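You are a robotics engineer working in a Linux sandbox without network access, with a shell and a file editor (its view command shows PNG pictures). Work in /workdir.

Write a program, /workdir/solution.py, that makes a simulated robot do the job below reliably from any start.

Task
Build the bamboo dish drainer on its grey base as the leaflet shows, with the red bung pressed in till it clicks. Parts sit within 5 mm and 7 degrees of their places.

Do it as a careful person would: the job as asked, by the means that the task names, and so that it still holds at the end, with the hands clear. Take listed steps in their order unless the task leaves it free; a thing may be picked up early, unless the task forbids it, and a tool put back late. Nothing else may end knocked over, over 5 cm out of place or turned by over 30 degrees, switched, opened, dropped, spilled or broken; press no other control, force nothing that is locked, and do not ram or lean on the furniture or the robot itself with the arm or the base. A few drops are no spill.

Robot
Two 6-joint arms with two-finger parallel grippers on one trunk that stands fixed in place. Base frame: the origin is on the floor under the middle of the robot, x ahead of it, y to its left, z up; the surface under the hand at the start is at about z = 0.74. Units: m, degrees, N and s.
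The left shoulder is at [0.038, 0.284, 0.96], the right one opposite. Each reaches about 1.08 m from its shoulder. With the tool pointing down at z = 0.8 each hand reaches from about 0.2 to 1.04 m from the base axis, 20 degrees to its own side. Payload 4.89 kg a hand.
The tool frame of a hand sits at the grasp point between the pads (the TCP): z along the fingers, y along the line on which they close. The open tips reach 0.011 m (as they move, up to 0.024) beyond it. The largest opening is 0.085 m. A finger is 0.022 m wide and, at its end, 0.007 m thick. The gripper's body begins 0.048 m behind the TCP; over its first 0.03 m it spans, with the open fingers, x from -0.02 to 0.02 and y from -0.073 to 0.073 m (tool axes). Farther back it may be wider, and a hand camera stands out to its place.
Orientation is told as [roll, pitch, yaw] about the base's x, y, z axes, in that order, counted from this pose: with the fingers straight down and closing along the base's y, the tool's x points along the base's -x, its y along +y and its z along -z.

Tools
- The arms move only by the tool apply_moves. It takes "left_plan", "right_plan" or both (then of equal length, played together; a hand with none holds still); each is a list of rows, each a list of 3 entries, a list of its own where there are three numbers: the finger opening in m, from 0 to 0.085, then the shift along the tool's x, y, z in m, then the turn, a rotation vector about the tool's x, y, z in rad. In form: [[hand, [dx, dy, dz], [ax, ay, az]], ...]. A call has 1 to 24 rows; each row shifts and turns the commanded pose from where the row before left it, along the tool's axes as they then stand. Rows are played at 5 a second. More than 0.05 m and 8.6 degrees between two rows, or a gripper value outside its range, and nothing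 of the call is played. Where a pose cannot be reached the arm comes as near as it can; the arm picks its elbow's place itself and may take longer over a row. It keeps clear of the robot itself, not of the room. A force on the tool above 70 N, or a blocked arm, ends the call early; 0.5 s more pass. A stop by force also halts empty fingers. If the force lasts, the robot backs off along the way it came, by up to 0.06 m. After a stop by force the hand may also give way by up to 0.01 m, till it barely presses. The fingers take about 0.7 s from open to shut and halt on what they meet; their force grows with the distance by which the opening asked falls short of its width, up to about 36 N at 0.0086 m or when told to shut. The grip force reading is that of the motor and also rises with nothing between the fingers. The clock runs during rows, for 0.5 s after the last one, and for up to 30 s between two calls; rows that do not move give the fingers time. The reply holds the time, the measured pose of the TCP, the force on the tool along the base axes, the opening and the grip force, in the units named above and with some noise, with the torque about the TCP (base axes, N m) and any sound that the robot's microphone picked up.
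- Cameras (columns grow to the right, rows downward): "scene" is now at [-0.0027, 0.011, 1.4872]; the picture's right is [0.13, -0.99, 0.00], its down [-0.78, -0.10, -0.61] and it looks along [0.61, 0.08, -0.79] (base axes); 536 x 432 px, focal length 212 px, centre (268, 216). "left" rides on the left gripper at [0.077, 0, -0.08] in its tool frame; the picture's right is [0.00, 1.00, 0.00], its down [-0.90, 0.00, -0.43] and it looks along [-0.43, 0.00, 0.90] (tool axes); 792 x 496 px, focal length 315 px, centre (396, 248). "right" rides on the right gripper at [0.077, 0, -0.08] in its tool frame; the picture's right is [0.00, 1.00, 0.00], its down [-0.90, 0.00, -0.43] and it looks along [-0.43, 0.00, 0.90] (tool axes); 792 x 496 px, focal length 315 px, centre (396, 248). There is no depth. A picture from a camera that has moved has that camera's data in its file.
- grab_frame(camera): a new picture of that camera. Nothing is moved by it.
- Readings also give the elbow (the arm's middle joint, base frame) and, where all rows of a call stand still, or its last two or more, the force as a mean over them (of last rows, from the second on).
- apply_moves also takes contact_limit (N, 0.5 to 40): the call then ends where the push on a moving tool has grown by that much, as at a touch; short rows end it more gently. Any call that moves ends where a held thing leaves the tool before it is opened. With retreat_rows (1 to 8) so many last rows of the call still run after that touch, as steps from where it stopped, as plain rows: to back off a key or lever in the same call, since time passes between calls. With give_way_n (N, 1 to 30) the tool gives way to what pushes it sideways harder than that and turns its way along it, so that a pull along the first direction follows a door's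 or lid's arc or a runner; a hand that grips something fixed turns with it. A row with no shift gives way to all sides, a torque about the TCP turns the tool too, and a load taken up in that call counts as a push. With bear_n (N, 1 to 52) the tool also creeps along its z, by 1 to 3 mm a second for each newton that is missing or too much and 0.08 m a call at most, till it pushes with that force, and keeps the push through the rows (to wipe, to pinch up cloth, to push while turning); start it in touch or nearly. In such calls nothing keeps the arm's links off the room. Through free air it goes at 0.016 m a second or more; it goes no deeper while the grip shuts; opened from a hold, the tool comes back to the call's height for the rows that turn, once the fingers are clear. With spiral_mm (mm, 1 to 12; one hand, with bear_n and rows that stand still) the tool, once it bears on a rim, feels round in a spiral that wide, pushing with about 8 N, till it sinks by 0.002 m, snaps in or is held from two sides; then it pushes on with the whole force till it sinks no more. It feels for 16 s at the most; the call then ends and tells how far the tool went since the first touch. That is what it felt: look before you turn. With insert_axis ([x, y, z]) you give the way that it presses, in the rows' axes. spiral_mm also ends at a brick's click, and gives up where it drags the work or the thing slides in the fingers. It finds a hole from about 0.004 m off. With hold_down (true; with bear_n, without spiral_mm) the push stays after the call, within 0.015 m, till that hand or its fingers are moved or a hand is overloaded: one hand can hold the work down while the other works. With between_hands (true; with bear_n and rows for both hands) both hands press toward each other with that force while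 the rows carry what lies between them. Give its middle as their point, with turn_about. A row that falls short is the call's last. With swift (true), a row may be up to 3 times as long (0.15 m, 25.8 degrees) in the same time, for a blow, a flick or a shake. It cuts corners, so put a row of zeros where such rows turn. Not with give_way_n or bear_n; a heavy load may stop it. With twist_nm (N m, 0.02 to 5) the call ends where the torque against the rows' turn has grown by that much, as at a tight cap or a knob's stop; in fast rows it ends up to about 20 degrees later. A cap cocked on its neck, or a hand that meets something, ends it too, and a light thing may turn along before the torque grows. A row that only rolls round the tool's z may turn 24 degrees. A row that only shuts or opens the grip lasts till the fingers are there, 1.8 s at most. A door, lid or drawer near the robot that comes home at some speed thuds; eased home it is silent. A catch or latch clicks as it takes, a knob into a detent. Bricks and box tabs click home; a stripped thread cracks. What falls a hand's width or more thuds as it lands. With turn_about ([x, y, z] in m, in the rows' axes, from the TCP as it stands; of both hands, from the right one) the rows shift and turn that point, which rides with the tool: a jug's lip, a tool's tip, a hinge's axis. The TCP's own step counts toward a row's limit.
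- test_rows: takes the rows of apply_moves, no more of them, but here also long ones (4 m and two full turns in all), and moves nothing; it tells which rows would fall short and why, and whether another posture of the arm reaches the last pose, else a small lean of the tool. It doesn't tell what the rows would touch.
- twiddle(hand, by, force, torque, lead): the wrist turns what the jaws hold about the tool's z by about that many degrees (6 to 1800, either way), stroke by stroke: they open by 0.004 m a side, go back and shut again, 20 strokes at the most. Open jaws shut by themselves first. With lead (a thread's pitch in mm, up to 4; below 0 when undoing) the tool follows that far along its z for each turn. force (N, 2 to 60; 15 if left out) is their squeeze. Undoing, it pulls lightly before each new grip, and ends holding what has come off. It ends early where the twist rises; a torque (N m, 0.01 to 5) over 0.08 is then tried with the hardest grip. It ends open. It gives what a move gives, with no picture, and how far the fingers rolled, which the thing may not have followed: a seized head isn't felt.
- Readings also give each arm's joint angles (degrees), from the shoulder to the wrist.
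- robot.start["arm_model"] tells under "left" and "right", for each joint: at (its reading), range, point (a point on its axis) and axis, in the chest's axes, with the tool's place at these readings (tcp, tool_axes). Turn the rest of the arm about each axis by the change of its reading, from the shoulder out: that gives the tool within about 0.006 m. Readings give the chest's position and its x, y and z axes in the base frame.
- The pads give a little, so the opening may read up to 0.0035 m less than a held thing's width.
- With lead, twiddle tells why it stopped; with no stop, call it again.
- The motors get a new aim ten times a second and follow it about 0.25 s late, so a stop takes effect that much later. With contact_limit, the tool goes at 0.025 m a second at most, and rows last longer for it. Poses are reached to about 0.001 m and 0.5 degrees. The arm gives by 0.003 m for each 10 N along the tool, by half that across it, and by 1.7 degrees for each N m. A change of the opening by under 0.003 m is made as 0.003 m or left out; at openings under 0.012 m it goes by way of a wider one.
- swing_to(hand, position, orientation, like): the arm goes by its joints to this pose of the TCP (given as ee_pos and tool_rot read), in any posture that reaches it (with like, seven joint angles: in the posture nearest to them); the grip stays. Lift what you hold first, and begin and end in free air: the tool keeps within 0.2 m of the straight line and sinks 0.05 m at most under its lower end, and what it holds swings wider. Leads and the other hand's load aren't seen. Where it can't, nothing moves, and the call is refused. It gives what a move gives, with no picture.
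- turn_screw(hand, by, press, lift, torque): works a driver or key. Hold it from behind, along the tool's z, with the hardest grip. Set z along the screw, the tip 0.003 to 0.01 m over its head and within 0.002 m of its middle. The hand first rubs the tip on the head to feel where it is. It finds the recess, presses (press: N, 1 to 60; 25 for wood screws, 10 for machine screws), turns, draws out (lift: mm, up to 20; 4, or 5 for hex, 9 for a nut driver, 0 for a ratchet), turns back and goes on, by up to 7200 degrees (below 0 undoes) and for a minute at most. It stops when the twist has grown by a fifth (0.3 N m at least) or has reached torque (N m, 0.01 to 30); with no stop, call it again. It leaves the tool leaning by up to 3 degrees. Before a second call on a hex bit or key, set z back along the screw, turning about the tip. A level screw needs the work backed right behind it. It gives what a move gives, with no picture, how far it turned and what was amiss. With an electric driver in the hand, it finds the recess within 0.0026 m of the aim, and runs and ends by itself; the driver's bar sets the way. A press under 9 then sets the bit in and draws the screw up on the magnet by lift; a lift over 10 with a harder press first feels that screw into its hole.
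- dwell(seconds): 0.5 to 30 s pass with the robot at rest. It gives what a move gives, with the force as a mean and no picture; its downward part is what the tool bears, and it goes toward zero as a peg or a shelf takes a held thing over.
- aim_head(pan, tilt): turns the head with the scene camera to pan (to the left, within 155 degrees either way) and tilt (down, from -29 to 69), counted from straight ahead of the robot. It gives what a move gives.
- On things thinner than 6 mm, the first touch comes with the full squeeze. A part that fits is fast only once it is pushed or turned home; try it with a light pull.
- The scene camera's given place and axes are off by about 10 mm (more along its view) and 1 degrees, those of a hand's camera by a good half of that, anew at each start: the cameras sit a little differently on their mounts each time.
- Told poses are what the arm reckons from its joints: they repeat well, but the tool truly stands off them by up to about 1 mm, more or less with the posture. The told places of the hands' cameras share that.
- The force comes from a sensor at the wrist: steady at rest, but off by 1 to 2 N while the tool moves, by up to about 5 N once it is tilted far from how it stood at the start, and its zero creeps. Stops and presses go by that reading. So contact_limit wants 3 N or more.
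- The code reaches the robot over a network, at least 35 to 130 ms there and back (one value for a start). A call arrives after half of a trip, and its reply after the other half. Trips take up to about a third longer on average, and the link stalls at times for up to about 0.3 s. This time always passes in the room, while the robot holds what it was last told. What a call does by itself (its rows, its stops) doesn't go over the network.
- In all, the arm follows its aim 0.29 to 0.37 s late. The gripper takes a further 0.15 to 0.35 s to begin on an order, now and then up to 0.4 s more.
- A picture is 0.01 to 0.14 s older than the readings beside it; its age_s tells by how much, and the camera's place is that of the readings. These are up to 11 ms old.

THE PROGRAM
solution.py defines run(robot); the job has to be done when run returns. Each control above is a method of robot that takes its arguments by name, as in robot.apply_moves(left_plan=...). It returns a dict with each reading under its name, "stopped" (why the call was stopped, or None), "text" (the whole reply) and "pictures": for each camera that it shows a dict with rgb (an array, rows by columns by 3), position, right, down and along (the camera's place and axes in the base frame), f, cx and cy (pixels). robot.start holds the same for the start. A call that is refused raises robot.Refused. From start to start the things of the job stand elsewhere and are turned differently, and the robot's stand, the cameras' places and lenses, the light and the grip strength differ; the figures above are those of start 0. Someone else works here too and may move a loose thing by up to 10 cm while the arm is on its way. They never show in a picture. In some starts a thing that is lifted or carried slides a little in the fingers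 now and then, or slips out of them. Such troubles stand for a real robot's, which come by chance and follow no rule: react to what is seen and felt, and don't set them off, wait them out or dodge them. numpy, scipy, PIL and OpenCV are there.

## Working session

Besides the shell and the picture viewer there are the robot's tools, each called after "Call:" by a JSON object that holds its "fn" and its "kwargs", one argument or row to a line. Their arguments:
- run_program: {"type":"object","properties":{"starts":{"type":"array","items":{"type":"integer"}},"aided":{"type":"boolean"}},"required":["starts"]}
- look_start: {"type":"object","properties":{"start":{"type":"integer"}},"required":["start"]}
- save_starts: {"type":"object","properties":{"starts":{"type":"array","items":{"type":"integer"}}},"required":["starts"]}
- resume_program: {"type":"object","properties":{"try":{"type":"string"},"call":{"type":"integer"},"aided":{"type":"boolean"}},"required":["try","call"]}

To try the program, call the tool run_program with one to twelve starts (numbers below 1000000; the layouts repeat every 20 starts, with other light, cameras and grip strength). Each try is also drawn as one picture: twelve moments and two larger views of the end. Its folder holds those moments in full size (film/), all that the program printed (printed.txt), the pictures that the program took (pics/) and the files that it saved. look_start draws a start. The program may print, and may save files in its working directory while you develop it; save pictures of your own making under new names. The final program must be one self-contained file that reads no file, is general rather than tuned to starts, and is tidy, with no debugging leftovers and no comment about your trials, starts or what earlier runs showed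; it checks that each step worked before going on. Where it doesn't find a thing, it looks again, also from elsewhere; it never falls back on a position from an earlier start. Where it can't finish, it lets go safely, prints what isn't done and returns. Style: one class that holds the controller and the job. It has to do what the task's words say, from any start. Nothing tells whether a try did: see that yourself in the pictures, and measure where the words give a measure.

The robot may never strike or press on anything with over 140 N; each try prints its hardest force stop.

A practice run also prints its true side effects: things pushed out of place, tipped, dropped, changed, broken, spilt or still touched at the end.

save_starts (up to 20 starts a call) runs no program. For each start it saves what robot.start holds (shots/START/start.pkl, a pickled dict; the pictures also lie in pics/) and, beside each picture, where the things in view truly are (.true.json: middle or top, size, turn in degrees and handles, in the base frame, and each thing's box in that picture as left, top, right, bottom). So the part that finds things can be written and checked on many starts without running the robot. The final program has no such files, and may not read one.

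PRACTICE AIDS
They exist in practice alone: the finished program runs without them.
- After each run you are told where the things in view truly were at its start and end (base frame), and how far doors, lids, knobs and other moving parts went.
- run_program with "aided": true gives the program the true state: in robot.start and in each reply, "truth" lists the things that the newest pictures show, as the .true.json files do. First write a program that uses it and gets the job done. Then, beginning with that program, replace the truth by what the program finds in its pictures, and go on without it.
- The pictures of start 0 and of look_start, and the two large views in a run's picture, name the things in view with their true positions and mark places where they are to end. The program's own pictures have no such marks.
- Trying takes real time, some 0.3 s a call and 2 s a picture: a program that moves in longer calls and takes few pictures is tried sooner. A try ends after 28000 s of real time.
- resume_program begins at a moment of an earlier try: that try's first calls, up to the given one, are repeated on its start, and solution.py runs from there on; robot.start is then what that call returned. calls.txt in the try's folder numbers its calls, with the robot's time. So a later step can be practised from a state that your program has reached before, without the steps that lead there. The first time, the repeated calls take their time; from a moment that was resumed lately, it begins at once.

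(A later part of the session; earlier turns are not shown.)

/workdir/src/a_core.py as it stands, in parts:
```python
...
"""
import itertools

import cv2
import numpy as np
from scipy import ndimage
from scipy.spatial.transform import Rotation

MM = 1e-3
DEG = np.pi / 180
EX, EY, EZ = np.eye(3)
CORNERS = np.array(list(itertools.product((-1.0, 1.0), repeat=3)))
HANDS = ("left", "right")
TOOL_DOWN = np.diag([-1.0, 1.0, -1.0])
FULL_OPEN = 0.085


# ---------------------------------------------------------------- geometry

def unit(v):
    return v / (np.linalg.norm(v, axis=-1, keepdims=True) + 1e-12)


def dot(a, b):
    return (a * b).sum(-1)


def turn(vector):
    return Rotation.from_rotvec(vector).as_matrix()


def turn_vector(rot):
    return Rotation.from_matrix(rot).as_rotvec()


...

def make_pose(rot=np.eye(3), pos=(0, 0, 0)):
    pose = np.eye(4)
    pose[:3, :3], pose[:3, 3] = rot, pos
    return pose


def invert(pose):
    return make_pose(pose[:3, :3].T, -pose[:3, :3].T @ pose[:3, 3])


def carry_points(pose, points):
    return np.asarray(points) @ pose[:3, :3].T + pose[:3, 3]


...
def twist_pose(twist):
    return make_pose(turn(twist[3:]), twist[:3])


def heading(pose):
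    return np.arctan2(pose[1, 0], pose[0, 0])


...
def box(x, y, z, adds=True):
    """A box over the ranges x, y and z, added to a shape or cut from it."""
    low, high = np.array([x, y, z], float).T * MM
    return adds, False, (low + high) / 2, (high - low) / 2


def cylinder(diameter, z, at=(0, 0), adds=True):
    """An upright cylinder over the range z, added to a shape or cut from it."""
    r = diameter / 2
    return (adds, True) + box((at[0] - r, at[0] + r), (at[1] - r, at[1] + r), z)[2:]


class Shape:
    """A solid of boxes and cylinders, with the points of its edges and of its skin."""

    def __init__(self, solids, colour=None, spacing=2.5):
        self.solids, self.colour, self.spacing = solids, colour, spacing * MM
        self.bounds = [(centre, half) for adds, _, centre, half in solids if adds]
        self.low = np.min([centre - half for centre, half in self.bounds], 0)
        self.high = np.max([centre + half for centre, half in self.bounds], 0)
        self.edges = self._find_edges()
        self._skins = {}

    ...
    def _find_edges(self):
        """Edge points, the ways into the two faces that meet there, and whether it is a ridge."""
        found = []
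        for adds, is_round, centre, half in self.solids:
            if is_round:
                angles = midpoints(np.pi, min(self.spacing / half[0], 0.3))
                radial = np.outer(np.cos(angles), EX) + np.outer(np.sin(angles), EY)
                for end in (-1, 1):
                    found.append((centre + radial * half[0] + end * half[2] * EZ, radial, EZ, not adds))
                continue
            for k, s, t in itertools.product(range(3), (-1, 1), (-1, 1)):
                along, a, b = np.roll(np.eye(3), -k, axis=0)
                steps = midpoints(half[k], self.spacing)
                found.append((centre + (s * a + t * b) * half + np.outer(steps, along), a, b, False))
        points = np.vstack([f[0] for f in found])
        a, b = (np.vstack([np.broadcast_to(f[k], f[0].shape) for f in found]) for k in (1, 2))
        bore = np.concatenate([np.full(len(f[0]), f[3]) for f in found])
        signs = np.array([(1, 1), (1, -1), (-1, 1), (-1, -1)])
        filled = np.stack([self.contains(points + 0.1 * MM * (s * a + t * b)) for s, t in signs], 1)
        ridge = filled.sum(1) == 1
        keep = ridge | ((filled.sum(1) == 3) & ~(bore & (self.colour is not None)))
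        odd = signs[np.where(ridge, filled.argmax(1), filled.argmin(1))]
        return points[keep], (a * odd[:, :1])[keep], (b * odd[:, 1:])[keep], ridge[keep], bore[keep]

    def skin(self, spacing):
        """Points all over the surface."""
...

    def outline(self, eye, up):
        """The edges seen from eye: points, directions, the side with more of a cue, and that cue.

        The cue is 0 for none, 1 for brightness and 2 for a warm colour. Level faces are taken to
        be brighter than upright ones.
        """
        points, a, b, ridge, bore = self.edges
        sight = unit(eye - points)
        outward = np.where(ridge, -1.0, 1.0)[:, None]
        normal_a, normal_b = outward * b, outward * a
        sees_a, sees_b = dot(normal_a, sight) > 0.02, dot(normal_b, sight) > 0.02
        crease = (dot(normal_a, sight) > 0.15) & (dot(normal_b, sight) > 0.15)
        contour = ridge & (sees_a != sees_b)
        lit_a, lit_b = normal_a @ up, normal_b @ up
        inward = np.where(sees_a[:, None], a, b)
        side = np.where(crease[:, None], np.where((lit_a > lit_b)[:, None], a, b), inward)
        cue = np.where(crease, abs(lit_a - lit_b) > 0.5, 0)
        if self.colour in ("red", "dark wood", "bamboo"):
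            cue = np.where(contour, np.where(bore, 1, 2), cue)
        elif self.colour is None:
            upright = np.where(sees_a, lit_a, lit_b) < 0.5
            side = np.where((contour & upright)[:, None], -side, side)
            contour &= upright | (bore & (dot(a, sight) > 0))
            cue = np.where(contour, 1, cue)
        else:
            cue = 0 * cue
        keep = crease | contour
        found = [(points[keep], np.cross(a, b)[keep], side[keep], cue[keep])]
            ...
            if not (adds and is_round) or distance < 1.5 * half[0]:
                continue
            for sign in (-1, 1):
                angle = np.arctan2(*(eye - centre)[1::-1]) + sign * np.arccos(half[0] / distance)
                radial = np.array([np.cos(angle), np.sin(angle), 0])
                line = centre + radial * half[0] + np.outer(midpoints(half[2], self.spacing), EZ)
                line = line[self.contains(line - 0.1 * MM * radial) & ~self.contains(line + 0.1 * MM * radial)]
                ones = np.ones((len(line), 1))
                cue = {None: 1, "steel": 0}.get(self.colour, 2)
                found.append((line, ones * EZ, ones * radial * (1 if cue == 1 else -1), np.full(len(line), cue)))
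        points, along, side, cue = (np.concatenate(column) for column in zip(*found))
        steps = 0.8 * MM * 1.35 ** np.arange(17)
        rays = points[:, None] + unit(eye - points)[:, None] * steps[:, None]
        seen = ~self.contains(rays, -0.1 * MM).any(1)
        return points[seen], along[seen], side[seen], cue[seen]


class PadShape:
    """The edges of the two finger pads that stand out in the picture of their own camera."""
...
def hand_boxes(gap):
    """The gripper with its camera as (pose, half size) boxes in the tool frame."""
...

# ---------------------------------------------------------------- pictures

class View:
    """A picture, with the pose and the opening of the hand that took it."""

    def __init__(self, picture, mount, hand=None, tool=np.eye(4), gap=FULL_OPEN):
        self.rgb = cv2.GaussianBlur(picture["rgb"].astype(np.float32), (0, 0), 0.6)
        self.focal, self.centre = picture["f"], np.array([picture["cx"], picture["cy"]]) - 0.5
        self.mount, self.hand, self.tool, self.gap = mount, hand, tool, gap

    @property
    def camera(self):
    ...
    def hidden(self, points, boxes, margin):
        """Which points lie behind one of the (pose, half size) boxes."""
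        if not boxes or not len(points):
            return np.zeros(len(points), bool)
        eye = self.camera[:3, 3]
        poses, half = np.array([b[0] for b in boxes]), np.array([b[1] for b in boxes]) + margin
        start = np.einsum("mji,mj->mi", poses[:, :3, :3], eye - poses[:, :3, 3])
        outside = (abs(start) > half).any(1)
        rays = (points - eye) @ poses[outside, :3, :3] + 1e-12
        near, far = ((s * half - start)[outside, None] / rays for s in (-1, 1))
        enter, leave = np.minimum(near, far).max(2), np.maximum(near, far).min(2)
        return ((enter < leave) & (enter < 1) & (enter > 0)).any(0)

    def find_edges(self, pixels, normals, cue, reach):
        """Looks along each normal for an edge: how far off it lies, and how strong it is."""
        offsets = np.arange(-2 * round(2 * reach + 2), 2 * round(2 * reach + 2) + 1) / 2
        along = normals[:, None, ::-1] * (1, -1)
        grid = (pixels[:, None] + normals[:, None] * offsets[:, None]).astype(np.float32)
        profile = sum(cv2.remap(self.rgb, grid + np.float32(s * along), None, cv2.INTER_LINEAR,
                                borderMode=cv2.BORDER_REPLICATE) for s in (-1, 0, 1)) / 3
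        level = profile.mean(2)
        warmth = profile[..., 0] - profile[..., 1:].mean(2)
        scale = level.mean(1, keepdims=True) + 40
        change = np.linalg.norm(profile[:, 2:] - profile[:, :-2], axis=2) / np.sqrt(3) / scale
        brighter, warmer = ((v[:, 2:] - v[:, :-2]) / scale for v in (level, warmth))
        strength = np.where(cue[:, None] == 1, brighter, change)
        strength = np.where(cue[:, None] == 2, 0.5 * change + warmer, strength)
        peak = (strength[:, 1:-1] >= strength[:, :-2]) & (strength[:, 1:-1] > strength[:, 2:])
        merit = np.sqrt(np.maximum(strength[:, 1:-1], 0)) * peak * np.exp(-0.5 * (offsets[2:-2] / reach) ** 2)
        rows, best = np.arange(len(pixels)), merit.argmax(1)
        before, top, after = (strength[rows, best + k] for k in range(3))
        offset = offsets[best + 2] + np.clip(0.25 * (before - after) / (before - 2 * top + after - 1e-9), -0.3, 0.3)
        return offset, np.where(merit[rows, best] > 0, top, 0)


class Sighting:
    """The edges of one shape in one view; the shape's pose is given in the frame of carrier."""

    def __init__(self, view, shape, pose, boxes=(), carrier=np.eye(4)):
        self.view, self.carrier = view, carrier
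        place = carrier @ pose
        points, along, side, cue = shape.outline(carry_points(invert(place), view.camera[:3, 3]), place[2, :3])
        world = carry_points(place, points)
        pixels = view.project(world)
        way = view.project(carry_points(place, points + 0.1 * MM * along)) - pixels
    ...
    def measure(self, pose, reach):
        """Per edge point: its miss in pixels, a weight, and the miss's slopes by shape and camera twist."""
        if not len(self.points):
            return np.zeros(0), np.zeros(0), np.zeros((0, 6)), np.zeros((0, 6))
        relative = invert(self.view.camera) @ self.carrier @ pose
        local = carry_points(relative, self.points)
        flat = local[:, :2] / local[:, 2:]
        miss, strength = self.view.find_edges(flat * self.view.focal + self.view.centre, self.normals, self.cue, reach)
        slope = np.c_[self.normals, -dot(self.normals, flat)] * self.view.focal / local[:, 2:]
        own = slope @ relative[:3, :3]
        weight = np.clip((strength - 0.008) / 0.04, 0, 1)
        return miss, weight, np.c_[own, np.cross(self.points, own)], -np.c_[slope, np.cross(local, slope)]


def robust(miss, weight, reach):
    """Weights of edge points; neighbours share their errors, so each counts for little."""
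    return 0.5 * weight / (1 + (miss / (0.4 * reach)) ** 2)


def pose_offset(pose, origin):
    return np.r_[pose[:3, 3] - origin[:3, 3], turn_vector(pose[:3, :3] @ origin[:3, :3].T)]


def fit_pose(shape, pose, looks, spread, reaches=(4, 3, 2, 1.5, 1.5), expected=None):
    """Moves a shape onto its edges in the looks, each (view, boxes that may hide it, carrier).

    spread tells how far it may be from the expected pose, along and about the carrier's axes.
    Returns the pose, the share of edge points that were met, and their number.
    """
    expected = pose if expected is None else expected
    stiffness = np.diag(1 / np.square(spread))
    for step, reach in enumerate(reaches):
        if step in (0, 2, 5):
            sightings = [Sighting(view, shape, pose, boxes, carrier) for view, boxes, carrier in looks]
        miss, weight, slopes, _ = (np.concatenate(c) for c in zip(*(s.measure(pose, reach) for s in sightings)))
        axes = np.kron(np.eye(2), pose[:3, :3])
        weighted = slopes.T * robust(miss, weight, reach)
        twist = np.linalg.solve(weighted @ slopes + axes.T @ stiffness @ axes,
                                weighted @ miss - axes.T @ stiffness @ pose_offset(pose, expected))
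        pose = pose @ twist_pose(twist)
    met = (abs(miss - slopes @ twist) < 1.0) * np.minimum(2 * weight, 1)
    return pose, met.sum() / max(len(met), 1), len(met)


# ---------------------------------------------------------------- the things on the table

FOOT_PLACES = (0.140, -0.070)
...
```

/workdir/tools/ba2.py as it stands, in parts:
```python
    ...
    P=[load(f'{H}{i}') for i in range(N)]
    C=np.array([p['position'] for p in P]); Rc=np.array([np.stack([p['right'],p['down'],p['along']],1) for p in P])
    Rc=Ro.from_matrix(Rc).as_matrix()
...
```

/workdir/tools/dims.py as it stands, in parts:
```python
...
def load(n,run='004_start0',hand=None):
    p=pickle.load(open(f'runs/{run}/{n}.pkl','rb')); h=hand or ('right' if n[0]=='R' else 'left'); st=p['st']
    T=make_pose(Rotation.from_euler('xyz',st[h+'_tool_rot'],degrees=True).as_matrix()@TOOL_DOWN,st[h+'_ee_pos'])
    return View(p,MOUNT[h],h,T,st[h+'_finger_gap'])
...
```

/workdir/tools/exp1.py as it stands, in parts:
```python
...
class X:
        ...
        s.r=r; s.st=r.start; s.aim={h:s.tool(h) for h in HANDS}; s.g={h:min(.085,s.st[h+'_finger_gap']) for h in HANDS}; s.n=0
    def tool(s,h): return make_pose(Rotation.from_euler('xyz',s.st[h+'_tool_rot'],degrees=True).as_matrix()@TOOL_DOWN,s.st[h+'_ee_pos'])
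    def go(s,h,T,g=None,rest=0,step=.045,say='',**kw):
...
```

View /workdir/v/b.png

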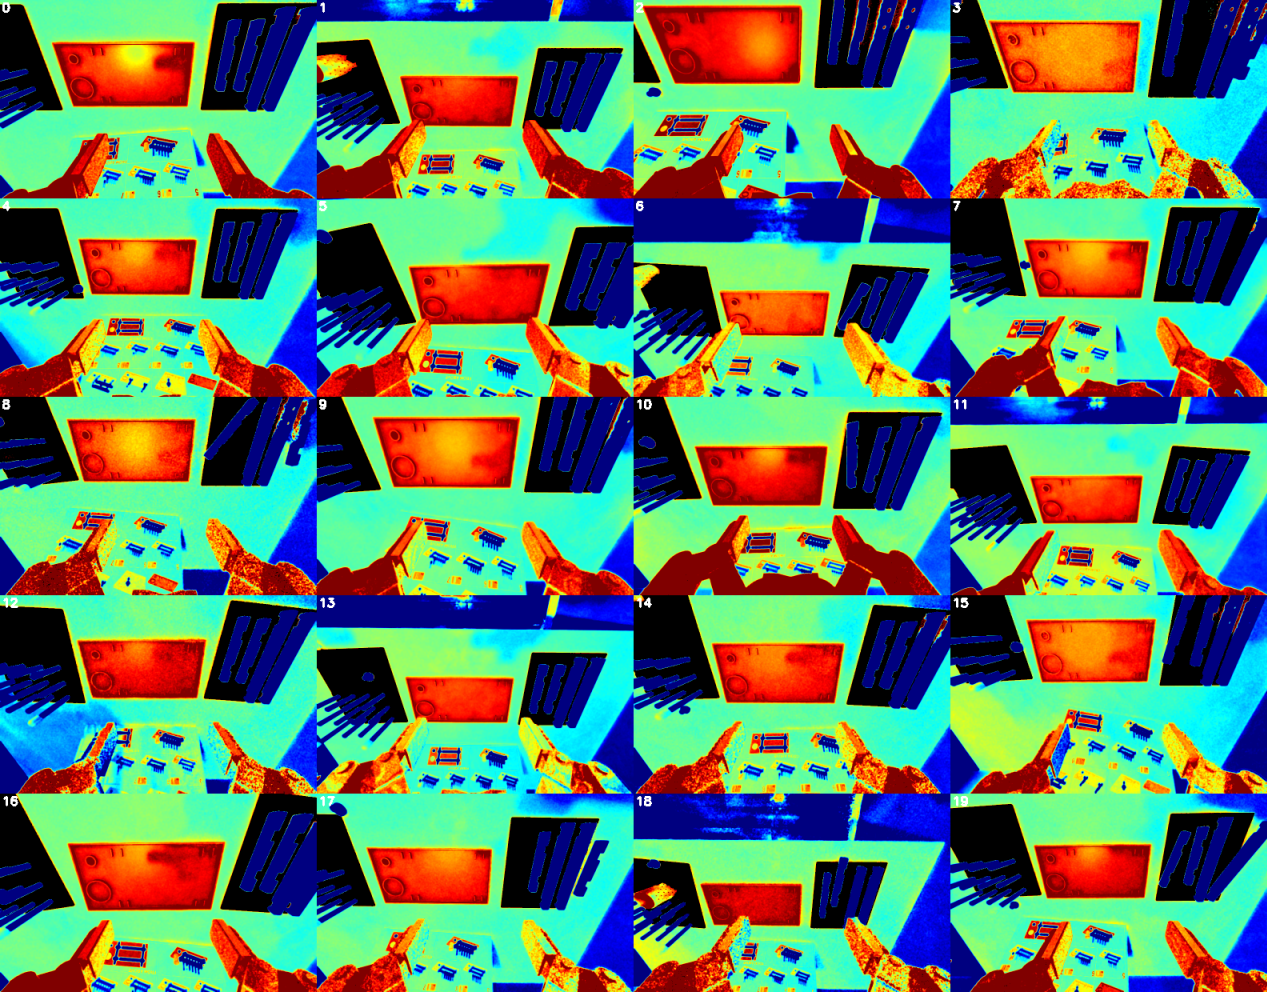

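View /workdir/v/c.png

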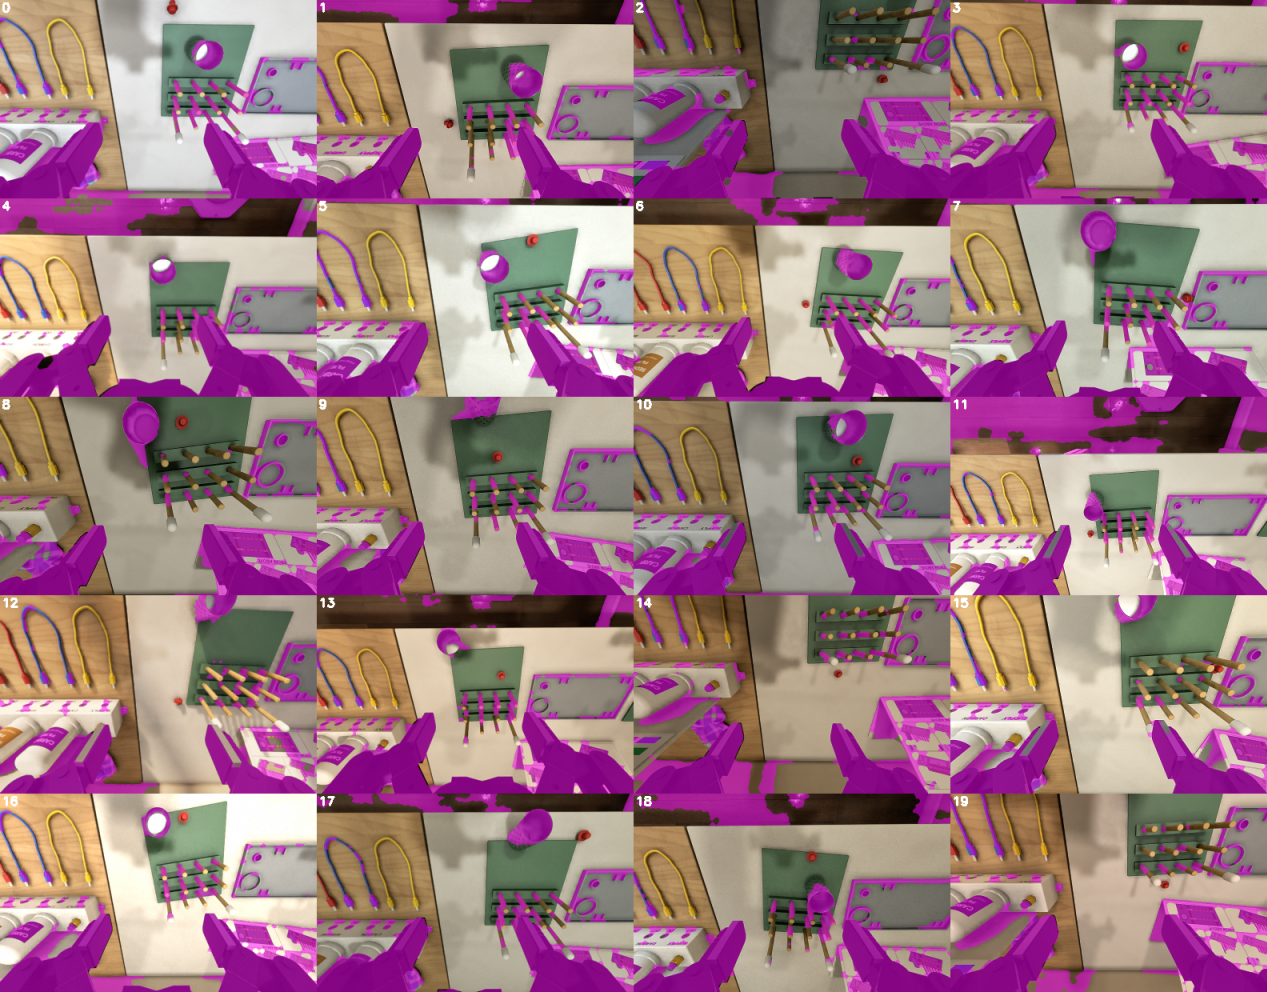

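```bash
cd /workdir; cp src/a_core.py tools/a_core_old.py; python3 - <<'E'
s=open('src/a_core.py').read()
s=s.replace('''import itertools

import cv2
import numpy as np
from scipy import ndimage
from scipy''','''import functools
import itertools
from types import SimpleNamespace

import cv2
import numpy as np
from scipy''')
s=s.replace('''FULL_OPEN = 0.085
''','''FULL_OPEN = 0.085
BENCH_HEIGHT = 0.74
RANDOM = np.random.default_rng(0)
''')
s=s.replace('''def make_pose(rot=np.eye(3), pos=(0, 0, 0)):
    pose = np.eye(4)
    pose[:3, :3], pose[:3, 3] = rot, pos
    return pose
''','''def make_pose(rot=np.eye(3), pos=(0, 0, 0)):
    """One pose, or a stack of them from stacked turns and positions."""
    pose = np.zeros(np.broadcast_shapes(np.shape(rot)[:-2], np.shape(pos)[:-1]) + (4, 4))
    pose[..., :3, :3], pose[..., :3, 3], pose[..., 3, 3] = rot, pos, 1
    return pose
''')
s=s.replace('''    return np.asarray(points) @ pose[:3, :3].T + pose[:3, 3]
''','''    offset = pose[:3, 3] if pose.ndim == 2 else pose[:, None, :3, 3]
    return np.asarray(points) @ pose[..., :3, :3].swapaxes(-1, -2) + offset
''')
open('src/a_core.py','w').write(s)
a,rest=s.split('# ---------------------------------------------------------------- pictures\n')
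b,c=rest.split('# ---------------------------------------------------------------- the things on the table\n')
open('src/a_core.py','w').write(a.rstrip()+'\n')
open('/tmp/b_old.py','w').write(b); open('/tmp/c_old.py','w').write(c)
E
cat > src/c_sight.py <<'E'


# ---------------------------------------------------------------- pictures

def disc(size):
    return cv2.getStructuringElement(cv2.MORPH_ELLIPSE, (size, size))


class View:
    """A picture, with the pose and the opening of the hand that took it."""

    def __init__(self, picture, mount, hand=None, tool=np.eye(4), gap=FULL_OPEN):
        self.rgb = cv2.GaussianBlur(picture["rgb"].astype(np.float32), (0, 0), 0.6)
        self.focal, self.centre = picture["f"], np.array([picture["cx"], picture["cy"]]) - 0.5
        self.mount, self.hand, self.tool, self.gap = mount, hand, tool, gap
        self.hand_boxes = [(tool @ pose, half) for pose, half in hand_boxes(gap)] if hand else []

    @property
    def camera(self):
        return self.tool @ self.mount

    def project(self, points):
        local = carry_points(invert(self.camera), points)
        return local[..., :2] / np.maximum(local[..., 2:], 1e-3) * self.focal + self.centre

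    def within(self, pixels, margin=0):
        size = np.array(self.rgb.shape[1::-1]) - 1
        return ((pixels >= margin) & (pixels <= size - margin)).all(-1)

    def sample(self, image, points):
        """The values of a picture-sized image where these points show; zero outside it."""
        pixels = self.project(points).astype(np.float32)
        return cv2.remap(image, pixels, None, cv2.INTER_LINEAR)

    def hidden(self, points, boxes, margin):
        """Which points lie behind one of the (pose, half size) boxes."""
        if not boxes or not len(points):
            return np.zeros(len(points), bool)
        eye = self.camera[:3, 3]
        poses, half = np.array([b[0] for b in boxes]), np.array([b[1] for b in boxes]) + margin
        start = np.einsum("mji,mj->mi", poses[:, :3, :3], eye - poses[:, :3, 3])
        outside = (abs(start) > half).any(1)
        rays = (points - eye) @ poses[outside, :3, :3] + 1e-12
        near, far = ((s * half - start)[outside, None] / rays for s in (-1, 1))
        enter, leave = np.minimum(near, far).max(2), np.maximum(near, far).min(2)
        return ((enter < leave) & (enter < 1) & (enter > 0)).any(0)

    def colours(self, middle):
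        """A mask for each colour, judged against the white bench around the point middle."""
        grid = np.mgrid[-0.2:0.2:30j, -0.25:0.25:40j, 0:0:1j].reshape(3, -1).T + (*middle[:2], BENCH_HEIGHT)
        bench = self.sample(self.rgb, grid[None])[0][self.within(self.project(grid))]
        white = np.median(bench[bench.min(1) >= np.percentile(bench.min(1), 65)], 0) if len(bench) else 200
        logs = np.log(self.rgb / white + 0.04)
        red, blue, level = logs[..., 0] - logs[..., 1], logs[..., 2] - logs[..., 1], logs.mean(2)
        green, warm = (red < -0.13) & (blue < -0.04), (red - blue > 0.35) & (red > 0.04)
        dotted = cv2.morphologyEx(level, cv2.MORPH_BLACKHAT, disc(7)) > 0.08
        steel = (~green & ~warm & (dotted | (level < -0.6) | (level > 0.2))).astype(np.uint8)
        return {"green": green, "red": red > 0.65, "wood": warm & (red <= 0.65),
                "grey": ~green & (cv2.blur(blue - red, (3, 3)) - 0.15 * level > 0.065),
                "steel": cv2.morphologyEx(cv2.morphologyEx(steel, cv2.MORPH_CLOSE, disc(13)), cv2.MORPH_OPEN, disc(7))}

    def votes(self, mask, boxes):
        """An image that is 1 on the mask, -1 off it and 0 where the hand or one of the boxes shows."""
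        image = np.where(mask, 1, -1).astype(np.float32)
        for pose, half in self.hand_boxes + boxes:
            corners = carry_points(pose, CORNERS * (half + MM))
            if carry_points(invert(self.camera), corners)[:, 2].min() > 0.01:
                cv2.fillConvexPoly(image, cv2.convexHull(self.project(corners).round().astype(np.int32)), 0)
        return image

    @functools.cached_property
    def slopes(self):
        """How brightness and warmth change along the rows and down the columns."""
        rgb = cv2.GaussianBlur(self.rgb, (0, 0), 1.0)
        level, warmth = rgb.mean(2), rgb[..., 0] - rgb[..., 1:].mean(2)
        scale = cv2.blur(level, (9, 9)) + 40
        return np.dstack([np.gradient(image, axis=axis) / scale for image in (level, warmth) for axis in (1, 0)])

    def find_edges(self, pixels, normals, cue, reach):
        """Looks along each normal for an edge: how far off it lies, and how strong it is."""
        offsets = np.arange(-2 * round(2 * reach + 2), 2 * round(2 * reach + 2) + 1) / 2
        along = normals[:, None, ::-1] * (1, -1)
        grid = (pixels[:, None] + normals[:, None] * offsets[:, None]).astype(np.float32)
        profile = sum(cv2.remap(self.rgb, grid + np.float32(s * along), None, cv2.INTER_LINEAR,
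                                borderMode=cv2.BORDER_REPLICATE) for s in (-1, 0, 1)) / 3
        level = profile.mean(2)
        warmth = profile[..., 0] - profile[..., 1:].mean(2)
        scale = level.mean(1, keepdims=True) + 40
        change = np.linalg.norm(profile[:, 2:] - profile[:, :-2], axis=2) / np.sqrt(3) / scale
        brighter, warmer = ((v[:, 2:] - v[:, :-2]) / scale for v in (level, warmth))
        strength = edge_strength(cue[:, None], change, brighter, warmer)
        peak = (strength[:, 1:-1] >= strength[:, :-2]) & (strength[:, 1:-1] > strength[:, 2:])
        merit = np.sqrt(np.maximum(strength[:, 1:-1], 0)) * peak * np.exp(-0.5 * (offsets[2:-2] / reach) ** 2)
        rows, best = np.arange(len(pixels)), merit.argmax(1)
        before, top, after = (strength[rows, best + k] for k in range(3))
        offset = offsets[best + 2] + np.clip(0.25 * (before - after) / (before - 2 * top + after - 1e-9), -0.3, 0.3)
        return offset, np.where(merit[rows, best] > 0, top, 0)


def edge_strength(cue, change, brighter, warmer):
    return np.where(cue == 2, 0.5 * change + warmer, np.where(cue == 1, brighter, change))


class Sighting:
    """The edges of one shape in one view; the shape's pose is given in the frame of carrier."""

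    def __init__(self, shape, pose, view, boxes=(), carrier=np.eye(4)):
        self.view, self.carrier = view, carrier
        place = carrier @ pose
        points, along, side, cue = shape.outline(carry_points(invert(place), view.camera[:3, 3]), place[2, :3])
        world = carry_points(place, points)
        pixels = view.project(world)
        way = view.project(carry_points(place, points + 0.1 * MM * along)) - pixels
        normals = unit(way)[:, ::-1] * (1, -1)
        toward = view.project(carry_points(place, points + 0.1 * MM * side)) - pixels
        normals *= np.where(dot(normals, toward) < 0, -1, 1)[:, None]
        keep = view.within(pixels, 6) & ~view.hidden(world, boxes, 1.2 * MM)
        self.points, self.normals, self.cue = points[keep], normals[keep], cue[keep]

    def match(self, poses):
        """For each of many poses, the sum of how well the picture shows an edge at some of the points."""
        some = slice(None, None, len(self.points) // 200 + 1)
        if not len(self.points):
            return np.zeros(len(poses))
        slopes = self.view.sample(self.view.slopes, carry_points(self.carrier @ poses, self.points[some]))
        brighter, warmer = dot(slopes[..., :2], self.normals[some]), dot(slopes[..., 2:], self.normals[some])
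        strength = edge_strength(self.cue[some], np.hypot(brighter, 0.5 * warmer), brighter, warmer)
        return np.tanh(strength / 0.05).sum(1) * some.step

    def measure(self, pose, reach):
        """Per edge point: its miss in pixels, a weight, and the miss's slopes by shape and camera twist."""
        if not len(self.points):
            return np.zeros(0), np.zeros(0), np.zeros((0, 6)), np.zeros((0, 6))
        relative = invert(self.view.camera) @ self.carrier @ pose
        local = carry_points(relative, self.points)
        flat = local[:, :2] / local[:, 2:]
        miss, strength = self.view.find_edges(flat * self.view.focal + self.view.centre, self.normals, self.cue, reach)
        slope = np.c_[self.normals, -dot(self.normals, flat)] * self.view.focal / local[:, 2:]
        own = slope @ relative[:3, :3]
        weight = np.clip((strength - 0.008) / 0.04, 0, 1)
        return miss, weight, np.c_[own, np.cross(self.points, own)], -np.c_[slope, np.cross(local, slope)]


def robust(miss, weight, reach):
    """Weights of edge points; neighbours share their errors, so each counts for little."""
    return 0.5 * weight / (1 + (miss / (0.4 * reach)) ** 2)


def fit_pose(shape, pose, looks, spread, expected=None):
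    """Moves a shape onto its edges in the looks, each (view, boxes that may hide it, carrier).

    spread tells how far it may be from the expected pose, along and about the carrier's axes.
    Returns the pose, the share of edge points that were met, and their number.
    """
    expected = pose if expected is None else expected
    stiffness = np.diag(1 / np.square(spread))
    for step, reach in enumerate((4, 3, 2, 1.5, 1.5)):
        if step in (0, 2):
            sightings = [Sighting(shape, pose, *look) for look in looks]
        miss, weight, slopes, _ = (np.concatenate(c) for c in zip(*(s.measure(pose, reach) for s in sightings)))
        axes = np.kron(np.eye(2), pose[:3, :3])
        weighted = slopes.T * robust(miss, weight, reach)
        twist = np.linalg.solve(weighted @ slopes + axes.T @ stiffness @ axes,
                                weighted @ miss - axes.T @ stiffness @ pose_offset(pose, expected))
        pose = pose @ twist_pose(twist)
    met = (abs(miss - slopes @ twist) < 1.0) * np.minimum(2 * weight, 1)
    return SimpleNamespace(pose=pose, share=met.sum() / max(len(met), 1), count=len(met))


def climb(score, pose, spread, count):
    """Tries random poses ever closer around the best so far; returns that pose and its score."""
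    for shrink in (1, 0.5, 0.25, 0.1):
        twists = RANDOM.normal(size=(count if shrink == 1 else count // 4, 6)) * spread * shrink
        twists[0] = 0
        poses = make_pose(turn(twists[:, 3:]) @ pose[:3, :3], pose[:3, 3] + twists[:, :3])
        scores = score(poses)
        pose = poses[scores.argmax()]
    return pose, scores.max()


def seek_pose(shape, pose, looks, spread, count=2000):
    """Like fit_pose, for a shape that may be many pixels off."""
    sightings = [Sighting(shape, pose, *look) for look in looks]
    start = climb(lambda poses: sum(s.match(poses) for s in sightings), pose, spread, count)[0]
    return max((fit_pose(shape, p, looks, spread, pose) for p in (pose, start)), key=lambda fit: fit.share)


def guess_poses(shape, ballots, region, count):
    """The likeliest resting poses of a shape over the points region, from (view, votes) pairs."""

    def likeness(points):
        votes = np.array([view.sample(image, points) for view, image in ballots])
        seen = abs(votes).sum(0)
        return np.maximum(1.5 * votes.sum(0) - 0.5 * seen, -seen) / np.maximum(seen, min(2, len(ballots)))

    guesses = []
    for rest in shape.rests:
        inner, outer, height = shape.probes(rest)

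        def score(poses):
            return likeness(carry_points(poses, inner)).mean(1) - 0.5 * likeness(carry_points(poses, outer)).mean(1)

        centres = region + height * EZ
        merit = likeness(centres[:, None] + carry_points(make_pose(rest), inner[:8]) * 0.3).mean(1)
        centres = centres[np.argsort(-merit)[:min(700, (merit > 0.2).sum())]]
        yaws = [0.0] if shape.is_round and abs(rest[2, 2]) > 0.99 else np.arange(0, np.pi, 10 * DEG)
        if not len(centres):
            continue
        poses = make_pose(turn(np.outer(yaws, EZ))[:, None] @ rest, centres).reshape(-1, 4, 4)
        scores = score(poses)
        for _ in range(count):
            best = poses[scores.argmax()]
            guesses.append(climb(score, best, (0.004, 0.004, 0.002, 0.01, 0.01, 0.07), 400))
            alike = abs(poses[:, :3, :3] - best[:3, :3]).max((1, 2)) < 0.4
            apart = abs((poses[:, :3, 3] - best[:3, 3]) @ best[:3, :3]) / (0.4 * (shape.high - shape.low) + 0.004)
            scores[alike & (apart.max(1) < 1)] = -np.inf
    return sorted(guesses, key=lambda guess: -guess[1])
E
python3 - <<'E'
s=open('/workdir/src/a_core.py').read()
s=s.replace('''def heading(pose):''','''def pose_offset(pose, origin):
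    return np.r_[pose[:3, 3] - origin[:3, 3], turn_vector(pose[:3, :3] @ origin[:3, :3].T)]


def heading(pose):''')
s=s.replace('''    def __init__(self, solids, colour=None, spacing=2.5):
        self.solids, self.colour, self.spacing = solids, colour, spacing * MM
''','''    def __init__(self, name, colour, solids, spacing, rolls=(0,)):
        """It can rest turned about its x axis by each of rolls (degrees), the first being upright."""
        self.name, self.colour, self.solids, self.spacing = name, colour, solids, spacing * MM
        self.rests = [turn(roll * DEG * EX) for roll in rolls]
        self.is_round = solids[0][1]
''')
s=s.replace("self.colour is not None","self.colour != \"grey\"").replace('self.colour in ("red", "dark wood", "bamboo")','self.colour in ("red", "wood")').replace("elif self.colour is None:",'elif self.colour == "grey":').replace('{None: 1, "steel": 0}','{"grey": 1, "steel": 0}')
s=s.replace('''    def outline(self, eye, up):
        """The edges seen''','''    def probes(self, rest):
        """Points inside it and just beside it when it rests so, and the height of its origin then."""
        points = self.skin(0.004) @ rest.T
        low, high = points.min(0), points.max(0)
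        margin = 0.008 + 0.04 * (high - low).min(where=(True, True, False), initial=1)
        cloud = RANDOM.uniform(low - margin * (1, 1, 0), high + margin * (1, 1, 0), (6000, 3)) @ rest
        near = [np.any([(abs(cloud - centre) < half + grow).all(1) for centre, half in self.bounds], 0)
                for grow in (-MM, 0.4 * margin, margin)]
        return cloud[near[0]][:60], cloud[near[2] & ~near[1]][:80], -low[2]

    def outline(self, eye, up):
        """The edges seen''')
s=s.replace("margin * (1, 1, 0)","margin * (EX + EY)")
open('/workdir/src/a_core.py','w').write(s)
E
cat > src/b_things.py <<'E'


# ---------------------------------------------------------------- the things on the bench

FOOT_PLACES = (0.140, -0.070)
RAIL_PLACES = (0.042, -0.042)
HOLE_PLACES = (0.080, 0.048, 0.016, -0.016, -0.048, -0.080)
RACK_PLACES = [(x, y) for x in (-0.048, 0, 0.048) for y in (0.075, 0.025, -0.025, -0.075)]
RING, SOCKET = (29.8, -130.7), (-49.9, -132.8)

TRAY = Shape("base", "grey", [
    box((-90.5, 90.5), (-174, 174), (0, 15.5)), box((-85, 85), (-170, 170), (6, 15.5), False),
    *(box(sorted((s * 59.2, s * 76.7)), sorted((y / MM + t * 10, y / MM + t * 13.2)), (6, 14))
      for y in FOOT_PLACES for s in (-1, 1) for t in (-1, 1)),
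    cylinder(63.6, (6, 15.4), RING), cylinder(57.6, (6, 15.4), RING, False),
    cylinder(25.4, (6, 14.5), SOCKET), cylinder(18.5, (6, 14.5), SOCKET, False)], 2.5)
MAT = Shape("mat", "green", [box((-135, 135), (-110, 110), (0, 7.5))], 4)
RACK = Shape("rack", "green", [
    box((-138, 138), (-115, 115), (0, 7.5)),
    *(box((x - 13, x + 13), (-95, 95), (7.5, 24)) for x in (10, 58, 106))], 4)
BUNG = Shape("bung", "red", [
    cylinder(17.4, (-8, 0)), cylinder(25, (0, 3)), cylinder(13.8, (3, 17))], 1.2, (0, 65, 112, 180))
FOOT = Shape("foot", "wood", [
    box((-83.7, 83.7), (-8.9, 8.9), (-12, 12)),
    *(box((x - 10.5, x + 10.5), (-8.9, 8.9), (2, 12), False) for x in (-42, 42))], 2, (0, 90, 180))
RAIL = Shape("rail", "wood", [
    box((-124.6, 124.6), (-10, 10), (-13, 13)),
    *(box((x - 9.5, x + 9.5), (-10, 10), (-13, -4), False) for x in (-105, 105)),
    *(cylinder(12.8, (-5, 13), (x / MM, 0), False) for x in HOLE_PLACES)], 2, (0, 90, 180))
PEG = Shape("peg", "wood", [cylinder(11.9, (-49.8, 49.8))], 1.5, (0, 90))
POST = Shape("post", "wood", [cylinder(11.9, (-74.5, 50.5)), cylinder(17, (50.5, 74.5))], 1.5, (0, 89))
CUP = Shape("cup", "steel", [
    cylinder(55.5, (-47.5, 47.5)), cylinder(53.5, (-45.5, 47.5), adds=False)], 2.5, (0, 90, 180))
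E
cat > tools/lib.py <<'E'
import glob,pickle,sys,time,json,os
_src=''.join(open(f).read() for f in sorted(glob.glob('/workdir/src/[a-y]_*.py')))
open('/tmp/_sol.py','w').write(_src)
exec(compile(_src,'/tmp/_sol.py','exec'))
np.set_printoptions(precision=2,suppress=True,linewidth=200)
def campose(p): return make_pose(Rotation.from_matrix(np.c_[p['right'],p['down'],p['along']]).as_matrix(),p['position'])
def toolof(st,h): return make_pose(Rotation.from_euler('xyz',st[h+'_tool_rot'],degrees=True).as_matrix()@TOOL_DOWN,st[h+'_ee_pos'])
def md(d): return np.r_[d[:3]*1000,d[3:]/DEG]
def draw(v,items,s=2,crop=True,pad=12):
    """items: (shape,pose,boxes,carrier)"""
    S=[(Sighting(sh,p,v,b,c),p) for sh,p,b,c in items]; S=[x for x in S if len(x[0].points)]
    lo,hi=np.array([0,0]),np.array(v.rgb.shape[1::-1])
    if crop and S:
        uv=np.vstack([v.project(carry_points(g.carrier@p,g.points)) for g,p in S]); lo=np.maximum(uv.min(0)-pad,0).astype(int); hi=(uv.max(0)+pad).astype(int)
    im=cv2.resize(np.clip(255*(v.rgb[lo[1]:hi[1],lo[0]:hi[0],::-1]/255)**.8,0,255).astype('u1'),None,fx=s,fy=s,interpolation=cv2.INTER_CUBIC)
    for g,p in S:
        m,w,_,_=g.measure(p,1.5)
        for q,mi,wi in zip(v.project(carry_points(g.carrier@p,g.points)),m,w):
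            c=(255,0,0) if wi<.3 else (0,255,0) if abs(mi)<.8 else (0,0,255)
            x,y=((q-lo+.5)*s-.5).round().astype(int); k=2 if s>1.5 else 1; im[max(y,0):y+k,max(x,0):x+k]=c
    return np.ascontiguousarray(im[::-1,::-1] if v.hand else im)
def tile(ims,W=1600):
    rows=[];cur=[];w=0
    for im in ims:
        im=im[:,:W]
        if w+im.shape[1]>W: rows.append(cur);cur=[];w=0
        cur.append(im);w+=im.shape[1]
    rows.append(cur); out=[]
    for r in rows:
        h=max(i.shape[0] for i in r); x=np.hstack([np.pad(i,((0,h-i.shape[0]),(0,0),(0,0))) for i in r]); out.append(np.pad(x,((0,0),(0,W-x.shape[1]),(0,0))))
    return np.vstack(out)
def label(im,t): cv2.putText(im,str(t),(2,14),0,.5,(0,255,255),2); return im
E
cat > /tmp/t1.py <<'E'
exec(open('tools/lib.py').read())
I=np.eye(4); out=[]; res={}
for i in range(20):
    s=pickle.load(open(f'shots/{i}/start.pkl','rb')); t=time.time(); V={}
    for h in HANDS:
        p=s['pictures'][h]; T=toolof(s,h); M=invert(T)@campose(p); v=View(p,M,h,T,s[h+'_finger_gap'])
        f=seek_pose(PadShape(v.gap),I,[(v,[],T)],np.array([.007,.007,.007,.005,.005,.005]),12000)
        v.mount=invert(f.pose)@M; V[h]=v
        print(i,h,md(pose_offset(f.pose,I)),round(f.share,2),f.count,end=' | ')
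    t1=time.time()
    v=View(s['pictures']['scene'],campose(s['pictures']['scene']))
    reg=np.mgrid[.35:.9:.01,-.3:.4:.01,0:1:2].reshape(3,-1).T+[0,0,.74]
    g=guess_poses(TRAY,[(v,v.votes(v.colours((.6,0))['grey'],[]))],reg,2)
    t2=time.time(); sp=np.array([.01,.01,.001,.002,.002,.03])
    fits=[seek_pose(TRAY,make_pose(turn(EZ*(heading(g[0][0])+k*np.pi)),[*g[0][0][:2,3],.74]),[(V['left'],V['left'].hand_boxes,I)],sp) for k in (0,1)]
    b=max(fits,key=lambda f:f.share)
    print([round(x[1],2) for x in g],(g[0][0][:2,3]-b.pose[:2,3])*1000,b.pose[:3,3]*1000,round(heading(b.pose)/DEG,1),[round(f.share,2) for f in fits],np.diff([t,t1,t2,time.time()]))
    res[i]=(b.pose,V['left'].mount,V['right'].mount)
pickle.dump(res,open('v/trays.pkl','wb'))
E
python3 /tmp/t1.py
```

```text
0 left [-1.87  0.13 -9.48 -0.04 -0.01 -0.11] 1.0 180 | 0 right [ 8.4  -4.58 -8.76 -0.18  0.17  0.29] 0.98 180 | [np.float32(1.18), np.float32(1.13)] [ 7.33 10.32] [629.93 107.2  740.13] 0.1 [np.float64(0.69), np.float64(0.95)] [1.04 0.13 0.26]
1 left [ 7.38 -0.62 -3.72 -0.32 -0.07  0.17] 0.99 180 | 1 right [ 0.54 -5.46 -5.46 -0.14  0.08  0.25] 0.99 180 | [np.float32(1.42), np.float32(1.41)] [  1.98 -24.77] [681.13 -40.98 739.12] 0.0 [np.float64(0.96), np.float64(0.51)] [0.87 0.14 0.28]
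2 left [-3.85 -5.28  4.95  0.31 -0.01 -0.24] 0.98 180 | 2 right [ 5.71  2.22 -0.76  0.11  0.18 -0.31] 1.0 180 | [np.float32(1.49), np.float32(1.47)] [ -0.5  -14.51] [579.44 108.24 740.06] -0.0 [np.float64(0.61), np.float64(0.87)] [0.91 0.1  0.27]
3 left [-1.96 -4.05  8.53  0.2  -0.11  0.04] 0.97 180 | 3 right [ 7.39 -4.66 -0.93 -0.18  0.15  0.28] 0.98 180 | [np.float32(1.5), np.float32(1.49)] [ -1.21 -14.72] [630.66  58.24 739.92] -0.1 [np.float64(0.73), np.float64(0.96)] [0.96 0.11 0.25]
4 left [ 3.98 -5.29 -1.06  0.2  -0.05  0.12] 0.98 180 | 4 right [ 1.91 -4.94  9.08 -0.08  0.02  0.2 ] 0.99 180 | [np.float32(1.46), np.float32(1.42)] [ 7.12 -0.38] [578.21   6.64 740.05] -0.2 [np.float64(0.92), np.float64(0.68)] [0.88 0.11 0.27]
5 left [ 5.59  3.33 -1.56  0.15 -0.15 -0.51] 0.99 180 | 5 right [ 6.12  1.99 -7.4  -0.02 -0.05  0.13] 0.99 180 | [np.float32(1.48), np.float32(1.48)] [-1.84 -9.58] [631.05 110.81 739.53] 0.5 [np.float64(0.92), np.float64(0.63)] [0.97 0.1  0.28]
6 left [ 7.8   0.45 -9.8  -0.42 -0.1   0.23] 0.99 180 | 6 right [-2.56  0.97 12.79 -0.28  0.02  0.2 ] 0.98 180 | [np.float32(1.47), np.float32(1.42)] [-4.1  -4.23] [731.19  10.32 739.18] -0.0 [np.float64(0.94), np.float64(0.71)] [0.85 0.13 0.27]
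7 left [ 1.55  3.19  6.07 -0.32  0.08  0.29] 0.99 180 | 7 right [-2.47  0.99  6.82 -0.41 -0.04  0.12] 0.99 180 | [np.float32(1.5), np.float32(1.48)] [2.88 0.25] [576.36   7.87 739.1 ] -0.1 [np.float64(0.93), np.float64(0.67)] [0.97 0.1  0.24]
8 left [ 0.28  2.95  2.28  0.15  0.19 -0.1 ] 0.99 180 | 8 right [ 0.79 -3.54 -4.96  0.32 -0.19 -0.32] 0.99 180 | [np.float32(1.5), np.float32(1.49)] [-4.61 -6.43] [526.29   6.45 740.49] -0.1 [np.float64(0.95), np.float64(0.71)] [0.96 0.1  0.25]
9 left [ 2.27 -0.24 -3.23 -0.42  0.03  0.15] 0.99 180 | 9 right [-0.01 -4.37 -0.4  -0.28 -0.07  0.07] 0.99 180 | [np.float32(1.48), np.float32(1.47)] [22.48 10.06] [529.43   8.4  739.62] 0.1 [np.float64(0.7), np.float64(0.95)] [0.85 0.11 0.26]
10 left [-7.99 -0.49 23.3   0.1  -0.08 -0.03] 0.99 180 | 10 right [-3.48 -1.41  2.84 -0.1   0.16  0.06] 1.0 180 | [np.float32(1.5), np.float32(1.48)] [ -8.53 -25.96] [579.11  58.13 739.31] -0.0 [np.float64(0.85), np.float64(0.62)] [1.01 0.12 0.3 ]
11 left [-1.85 -0.16 -9.73  0.09  0.13 -0.11] 0.96 180 | 11 right [-5.57  5.9   3.78  0.1  -0.13 -0.19] 0.99 180 | [np.float32(1.5), np.float32(1.49)] [-22.09 -11.39] [679.93   8.19 739.23] 0.2 [np.float64(0.72), np.float64(0.95)] [0.87 0.1  0.31]
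12 left [-3.64  4.34  1.13  0.23  0.14 -0.07] 1.0 180 | 12 right [-1.47 -0.25 -4.07 -0.33 -0.05 -0.02] 0.98 180 | [np.float32(1.46), np.float32(1.45)] [-0.11  3.99] [676.87 107.12 739.72] -0.1 [np.float64(0.85), np.float64(0.62)] [0.97 0.1  0.27]
13 left [ 0.63 -0.8   2.3   0.01  0.11  0.25] 0.99 180 | 13 right [ 1.93  3.64  8.76  0.03  0.21 -0.14] 0.98 180 | [np.float32(1.48), np.float32(1.43)] [ 5.39 13.77] [679.74 106.62 739.48] -0.3 [np.float64(0.97), np.float64(0.74)] [0.92 0.11 0.33]
14 left [-2.93 -1.64  2.   -0.18 -0.19  0.16] 0.98 180 | 14 right [-5.84 -5.15  4.33 -0.23 -0.03  0.29] 1.0 180 | [np.float32(1.46), np.float32(1.42)] [  1.46 -12.71] [582.46  58.84 740.6 ] -0.1 [np.float64(0.65), np.float64(0.91)] [0.95 0.11 0.28]
15 left [-3.03  6.23 -2.02  0.22  0.08 -0.29] 1.0 180 | 15 right [ 1.6  -3.54 -2.23 -0.08  0.06 -0.12] 0.99 180 | [np.float32(1.5), np.float32(1.45)] [-10.93  -5.07] [577.83  58.95 738.99] 0.2 [np.float64(0.69), np.float64(0.94)] [1.02 0.1  0.27]
16 left [ 2.41  3.45 -6.02  0.2   0.1  -0.39] 1.0 180 | 16 right [ 2.92 -0.34  2.93  0.05  0.15 -0.17] 0.99 180 | [np.float32(1.49), np.float32(1.48)] [-12.9   -9.09] [579.2  108.79 739.29] 0.1 [np.float64(0.84), np.float64(0.61)] [0.92 0.12 0.31]
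17 left [ 0.18  0.41 -1.62 -0.17  0.02  0.35] 0.99 180 | 17 right [-1.1  -2.6   3.72  0.16  0.05 -0.16] 0.99 180 | [np.float32(1.45), np.float32(1.43)] [-4.16  7.38] [729.38 105.96 739.39] -0.4 [np.float64(0.92), np.float64(0.62)] [1.   0.11 0.25]
18 left [ 3.06  5.53 -1.89 -0.59  0.16  0.3 ] 0.99 180 | 18 right [ 3.06  2.13 -5.89  0.01  0.11 -0.23] 0.99 180 | [np.float32(1.49), np.float32(1.48)] [11.33  1.5 ] [729.06 -43.57 737.62] -0.1 [np.float64(0.96), np.float64(0.64)] [1.01 0.11 0.29]
19 left [-0.53  8.65 -3.74 -0.03  0.13 -0.3 ] 0.95 180 | 19 right [11.03  0.91 -9.61  0.02 -0.03 -0.22] 1.0 180 | [np.float32(1.5), np.float32(1.49)] [-9.52 -5.52] [580.03 109.45 738.95] 0.3 [np.float64(0.92), np.float64(0.68)] [0.99 0.11 0.27]
```

```bash
cd /workdir; cat > /tmp/t2.py <<'E'
exec(open('tools/lib.py').read())
I=np.eye(4); out=[]; res=pickle.load(open('v/trays.pkl','rb'))
for i in range(20):
    s=pickle.load(open(f'shots/{i}/start.pkl','rb')); tray=res[i][0]
    v=View(s['pictures']['scene'],campose(s['pictures']['scene']))
    f=seek_pose(TRAY,tray,[(v,[],I)],np.array([.015,.015,.001,.002,.002,.02]))
    X,Y=np.meshgrid(np.arange(.36,-.32,-.0035),np.arange(.75,-.65,-.0035),indexing='ij')
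    im=v.sample(v.rgb,carry_points(f.pose,np.stack([X,Y,0*X],-1))); im=np.clip(im*200/np.percentile(im,80),0,255).astype('u1')[...,::-1].copy()
    for x in (-.245,.15,.2): im[int((.36-x)/.0035),::3]=(0,0,255)
    for y in (-.54,-.25,.25,.62): im[::3,int((.75-y)/.0035)]=(0,0,255)
    out.append(label(im,i))
    g=guess_poses(RACK,[(v,v.votes(v.colours((.6,0))['green'],[]))],carry_points(f.pose,np.mgrid[-.2:.2:.01,-.5:-.2:.01,0:1:2].reshape(3,-1).T),1)
    g2=guess_poses(MAT,[(v,v.votes(v.colours((.6,0))['green']|v.colours((.6,0))['wood'],[]))],carry_points(f.pose,np.mgrid[-.2:.2:.01,.2:.5:.01,0:1:2].reshape(3,-1).T),1)
    print(i,md(pose_offset(g[0][0],f.pose))[[0,1,5]],g[0][1],md(pose_offset(g2[0][0],f.pose))[[0,1,5]],g2[0][1])
cv2.imwrite('v/a.png',tile(out,1610))
E
python3 /tmp/t2.py
```

```text
0 [ -43.4  -345.03   71.55] 0.7906494 [-39.18 342.3   -0.16] 1.2328532
1 [ -93.03 -397.79   79.94] 0.8481079 [-29.4  326.53  -3.67] 1.2765014
2 [ -73.78 -428.2    94.12] 0.79884034 [-29.75 333.54   1.75] 1.348706
3 [ -62.58 -296.1   170.18] 0.84575194 [-26.79 334.75  -1.56] 1.2101847
4 [ -49.98 -315.33  165.87] 1.0594198 [-28.07 332.15  -0.52] 1.3533366
5 [-135.72 -341.78   12.17] 0.955835 [-36.21 331.58   3.14] 1.1887207
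6 [ -69.41 -338.87   92.85] 0.9545207 [-33.23 330.53  -2.68] 1.2587565
7 [ -57.83 -335.76  172.79] 0.88773596 [-32.94 330.29   0.18] 1.3077271
8 [ -89.33 -339.26   91.75] 0.97135824 [-27.97 335.89   0.65] 1.322815
9 [ -43.36 -390.11  158.8 ] 1.0430257 [-29.25 339.94   1.36] 1.3937418
10 [-103.39 -345.3    84.4 ] 0.7881795 [-29.84 321.57   3.5 ] 1.3720093
11 [ -63.96 -354.44  119.61] 0.83027744 [-29.3  349.07 174.33] 1.2841065
12 [ -32.13 -296.06  170.49] 0.8981161 [ -9.34 321.38 172.76] 1.2647095
13 [ -18.96 -339.72  167.48] 1.0152507 [-26.94 329.87  -0.75] 1.3195516
14 [-116.28 -340.45   51.05] 0.9508952 [-40.67 343.97  -1.6 ] 1.2612468
15 [ -60.08 -343.46  168.35] 1.0748657 [-36.69 329.47  -1.39] 1.3944254
16 [ -86.42 -377.3    91.85] 0.7407552 [-29.7  333.7  175.46] 1.3696045
17 [ -37.88 -354.96   94.3 ] 1.0161539 [-31.8  329.28  -1.3 ] 1.2655884
18 [ -38.23 -329.29   77.3 ] 0.69993895 [-30.67 331.1   -2.72] 1.3918619
19 [ -51.46 -350.72  159.29] 0.9975016 [-37.31 337.9    2.28] 1.2969075
```

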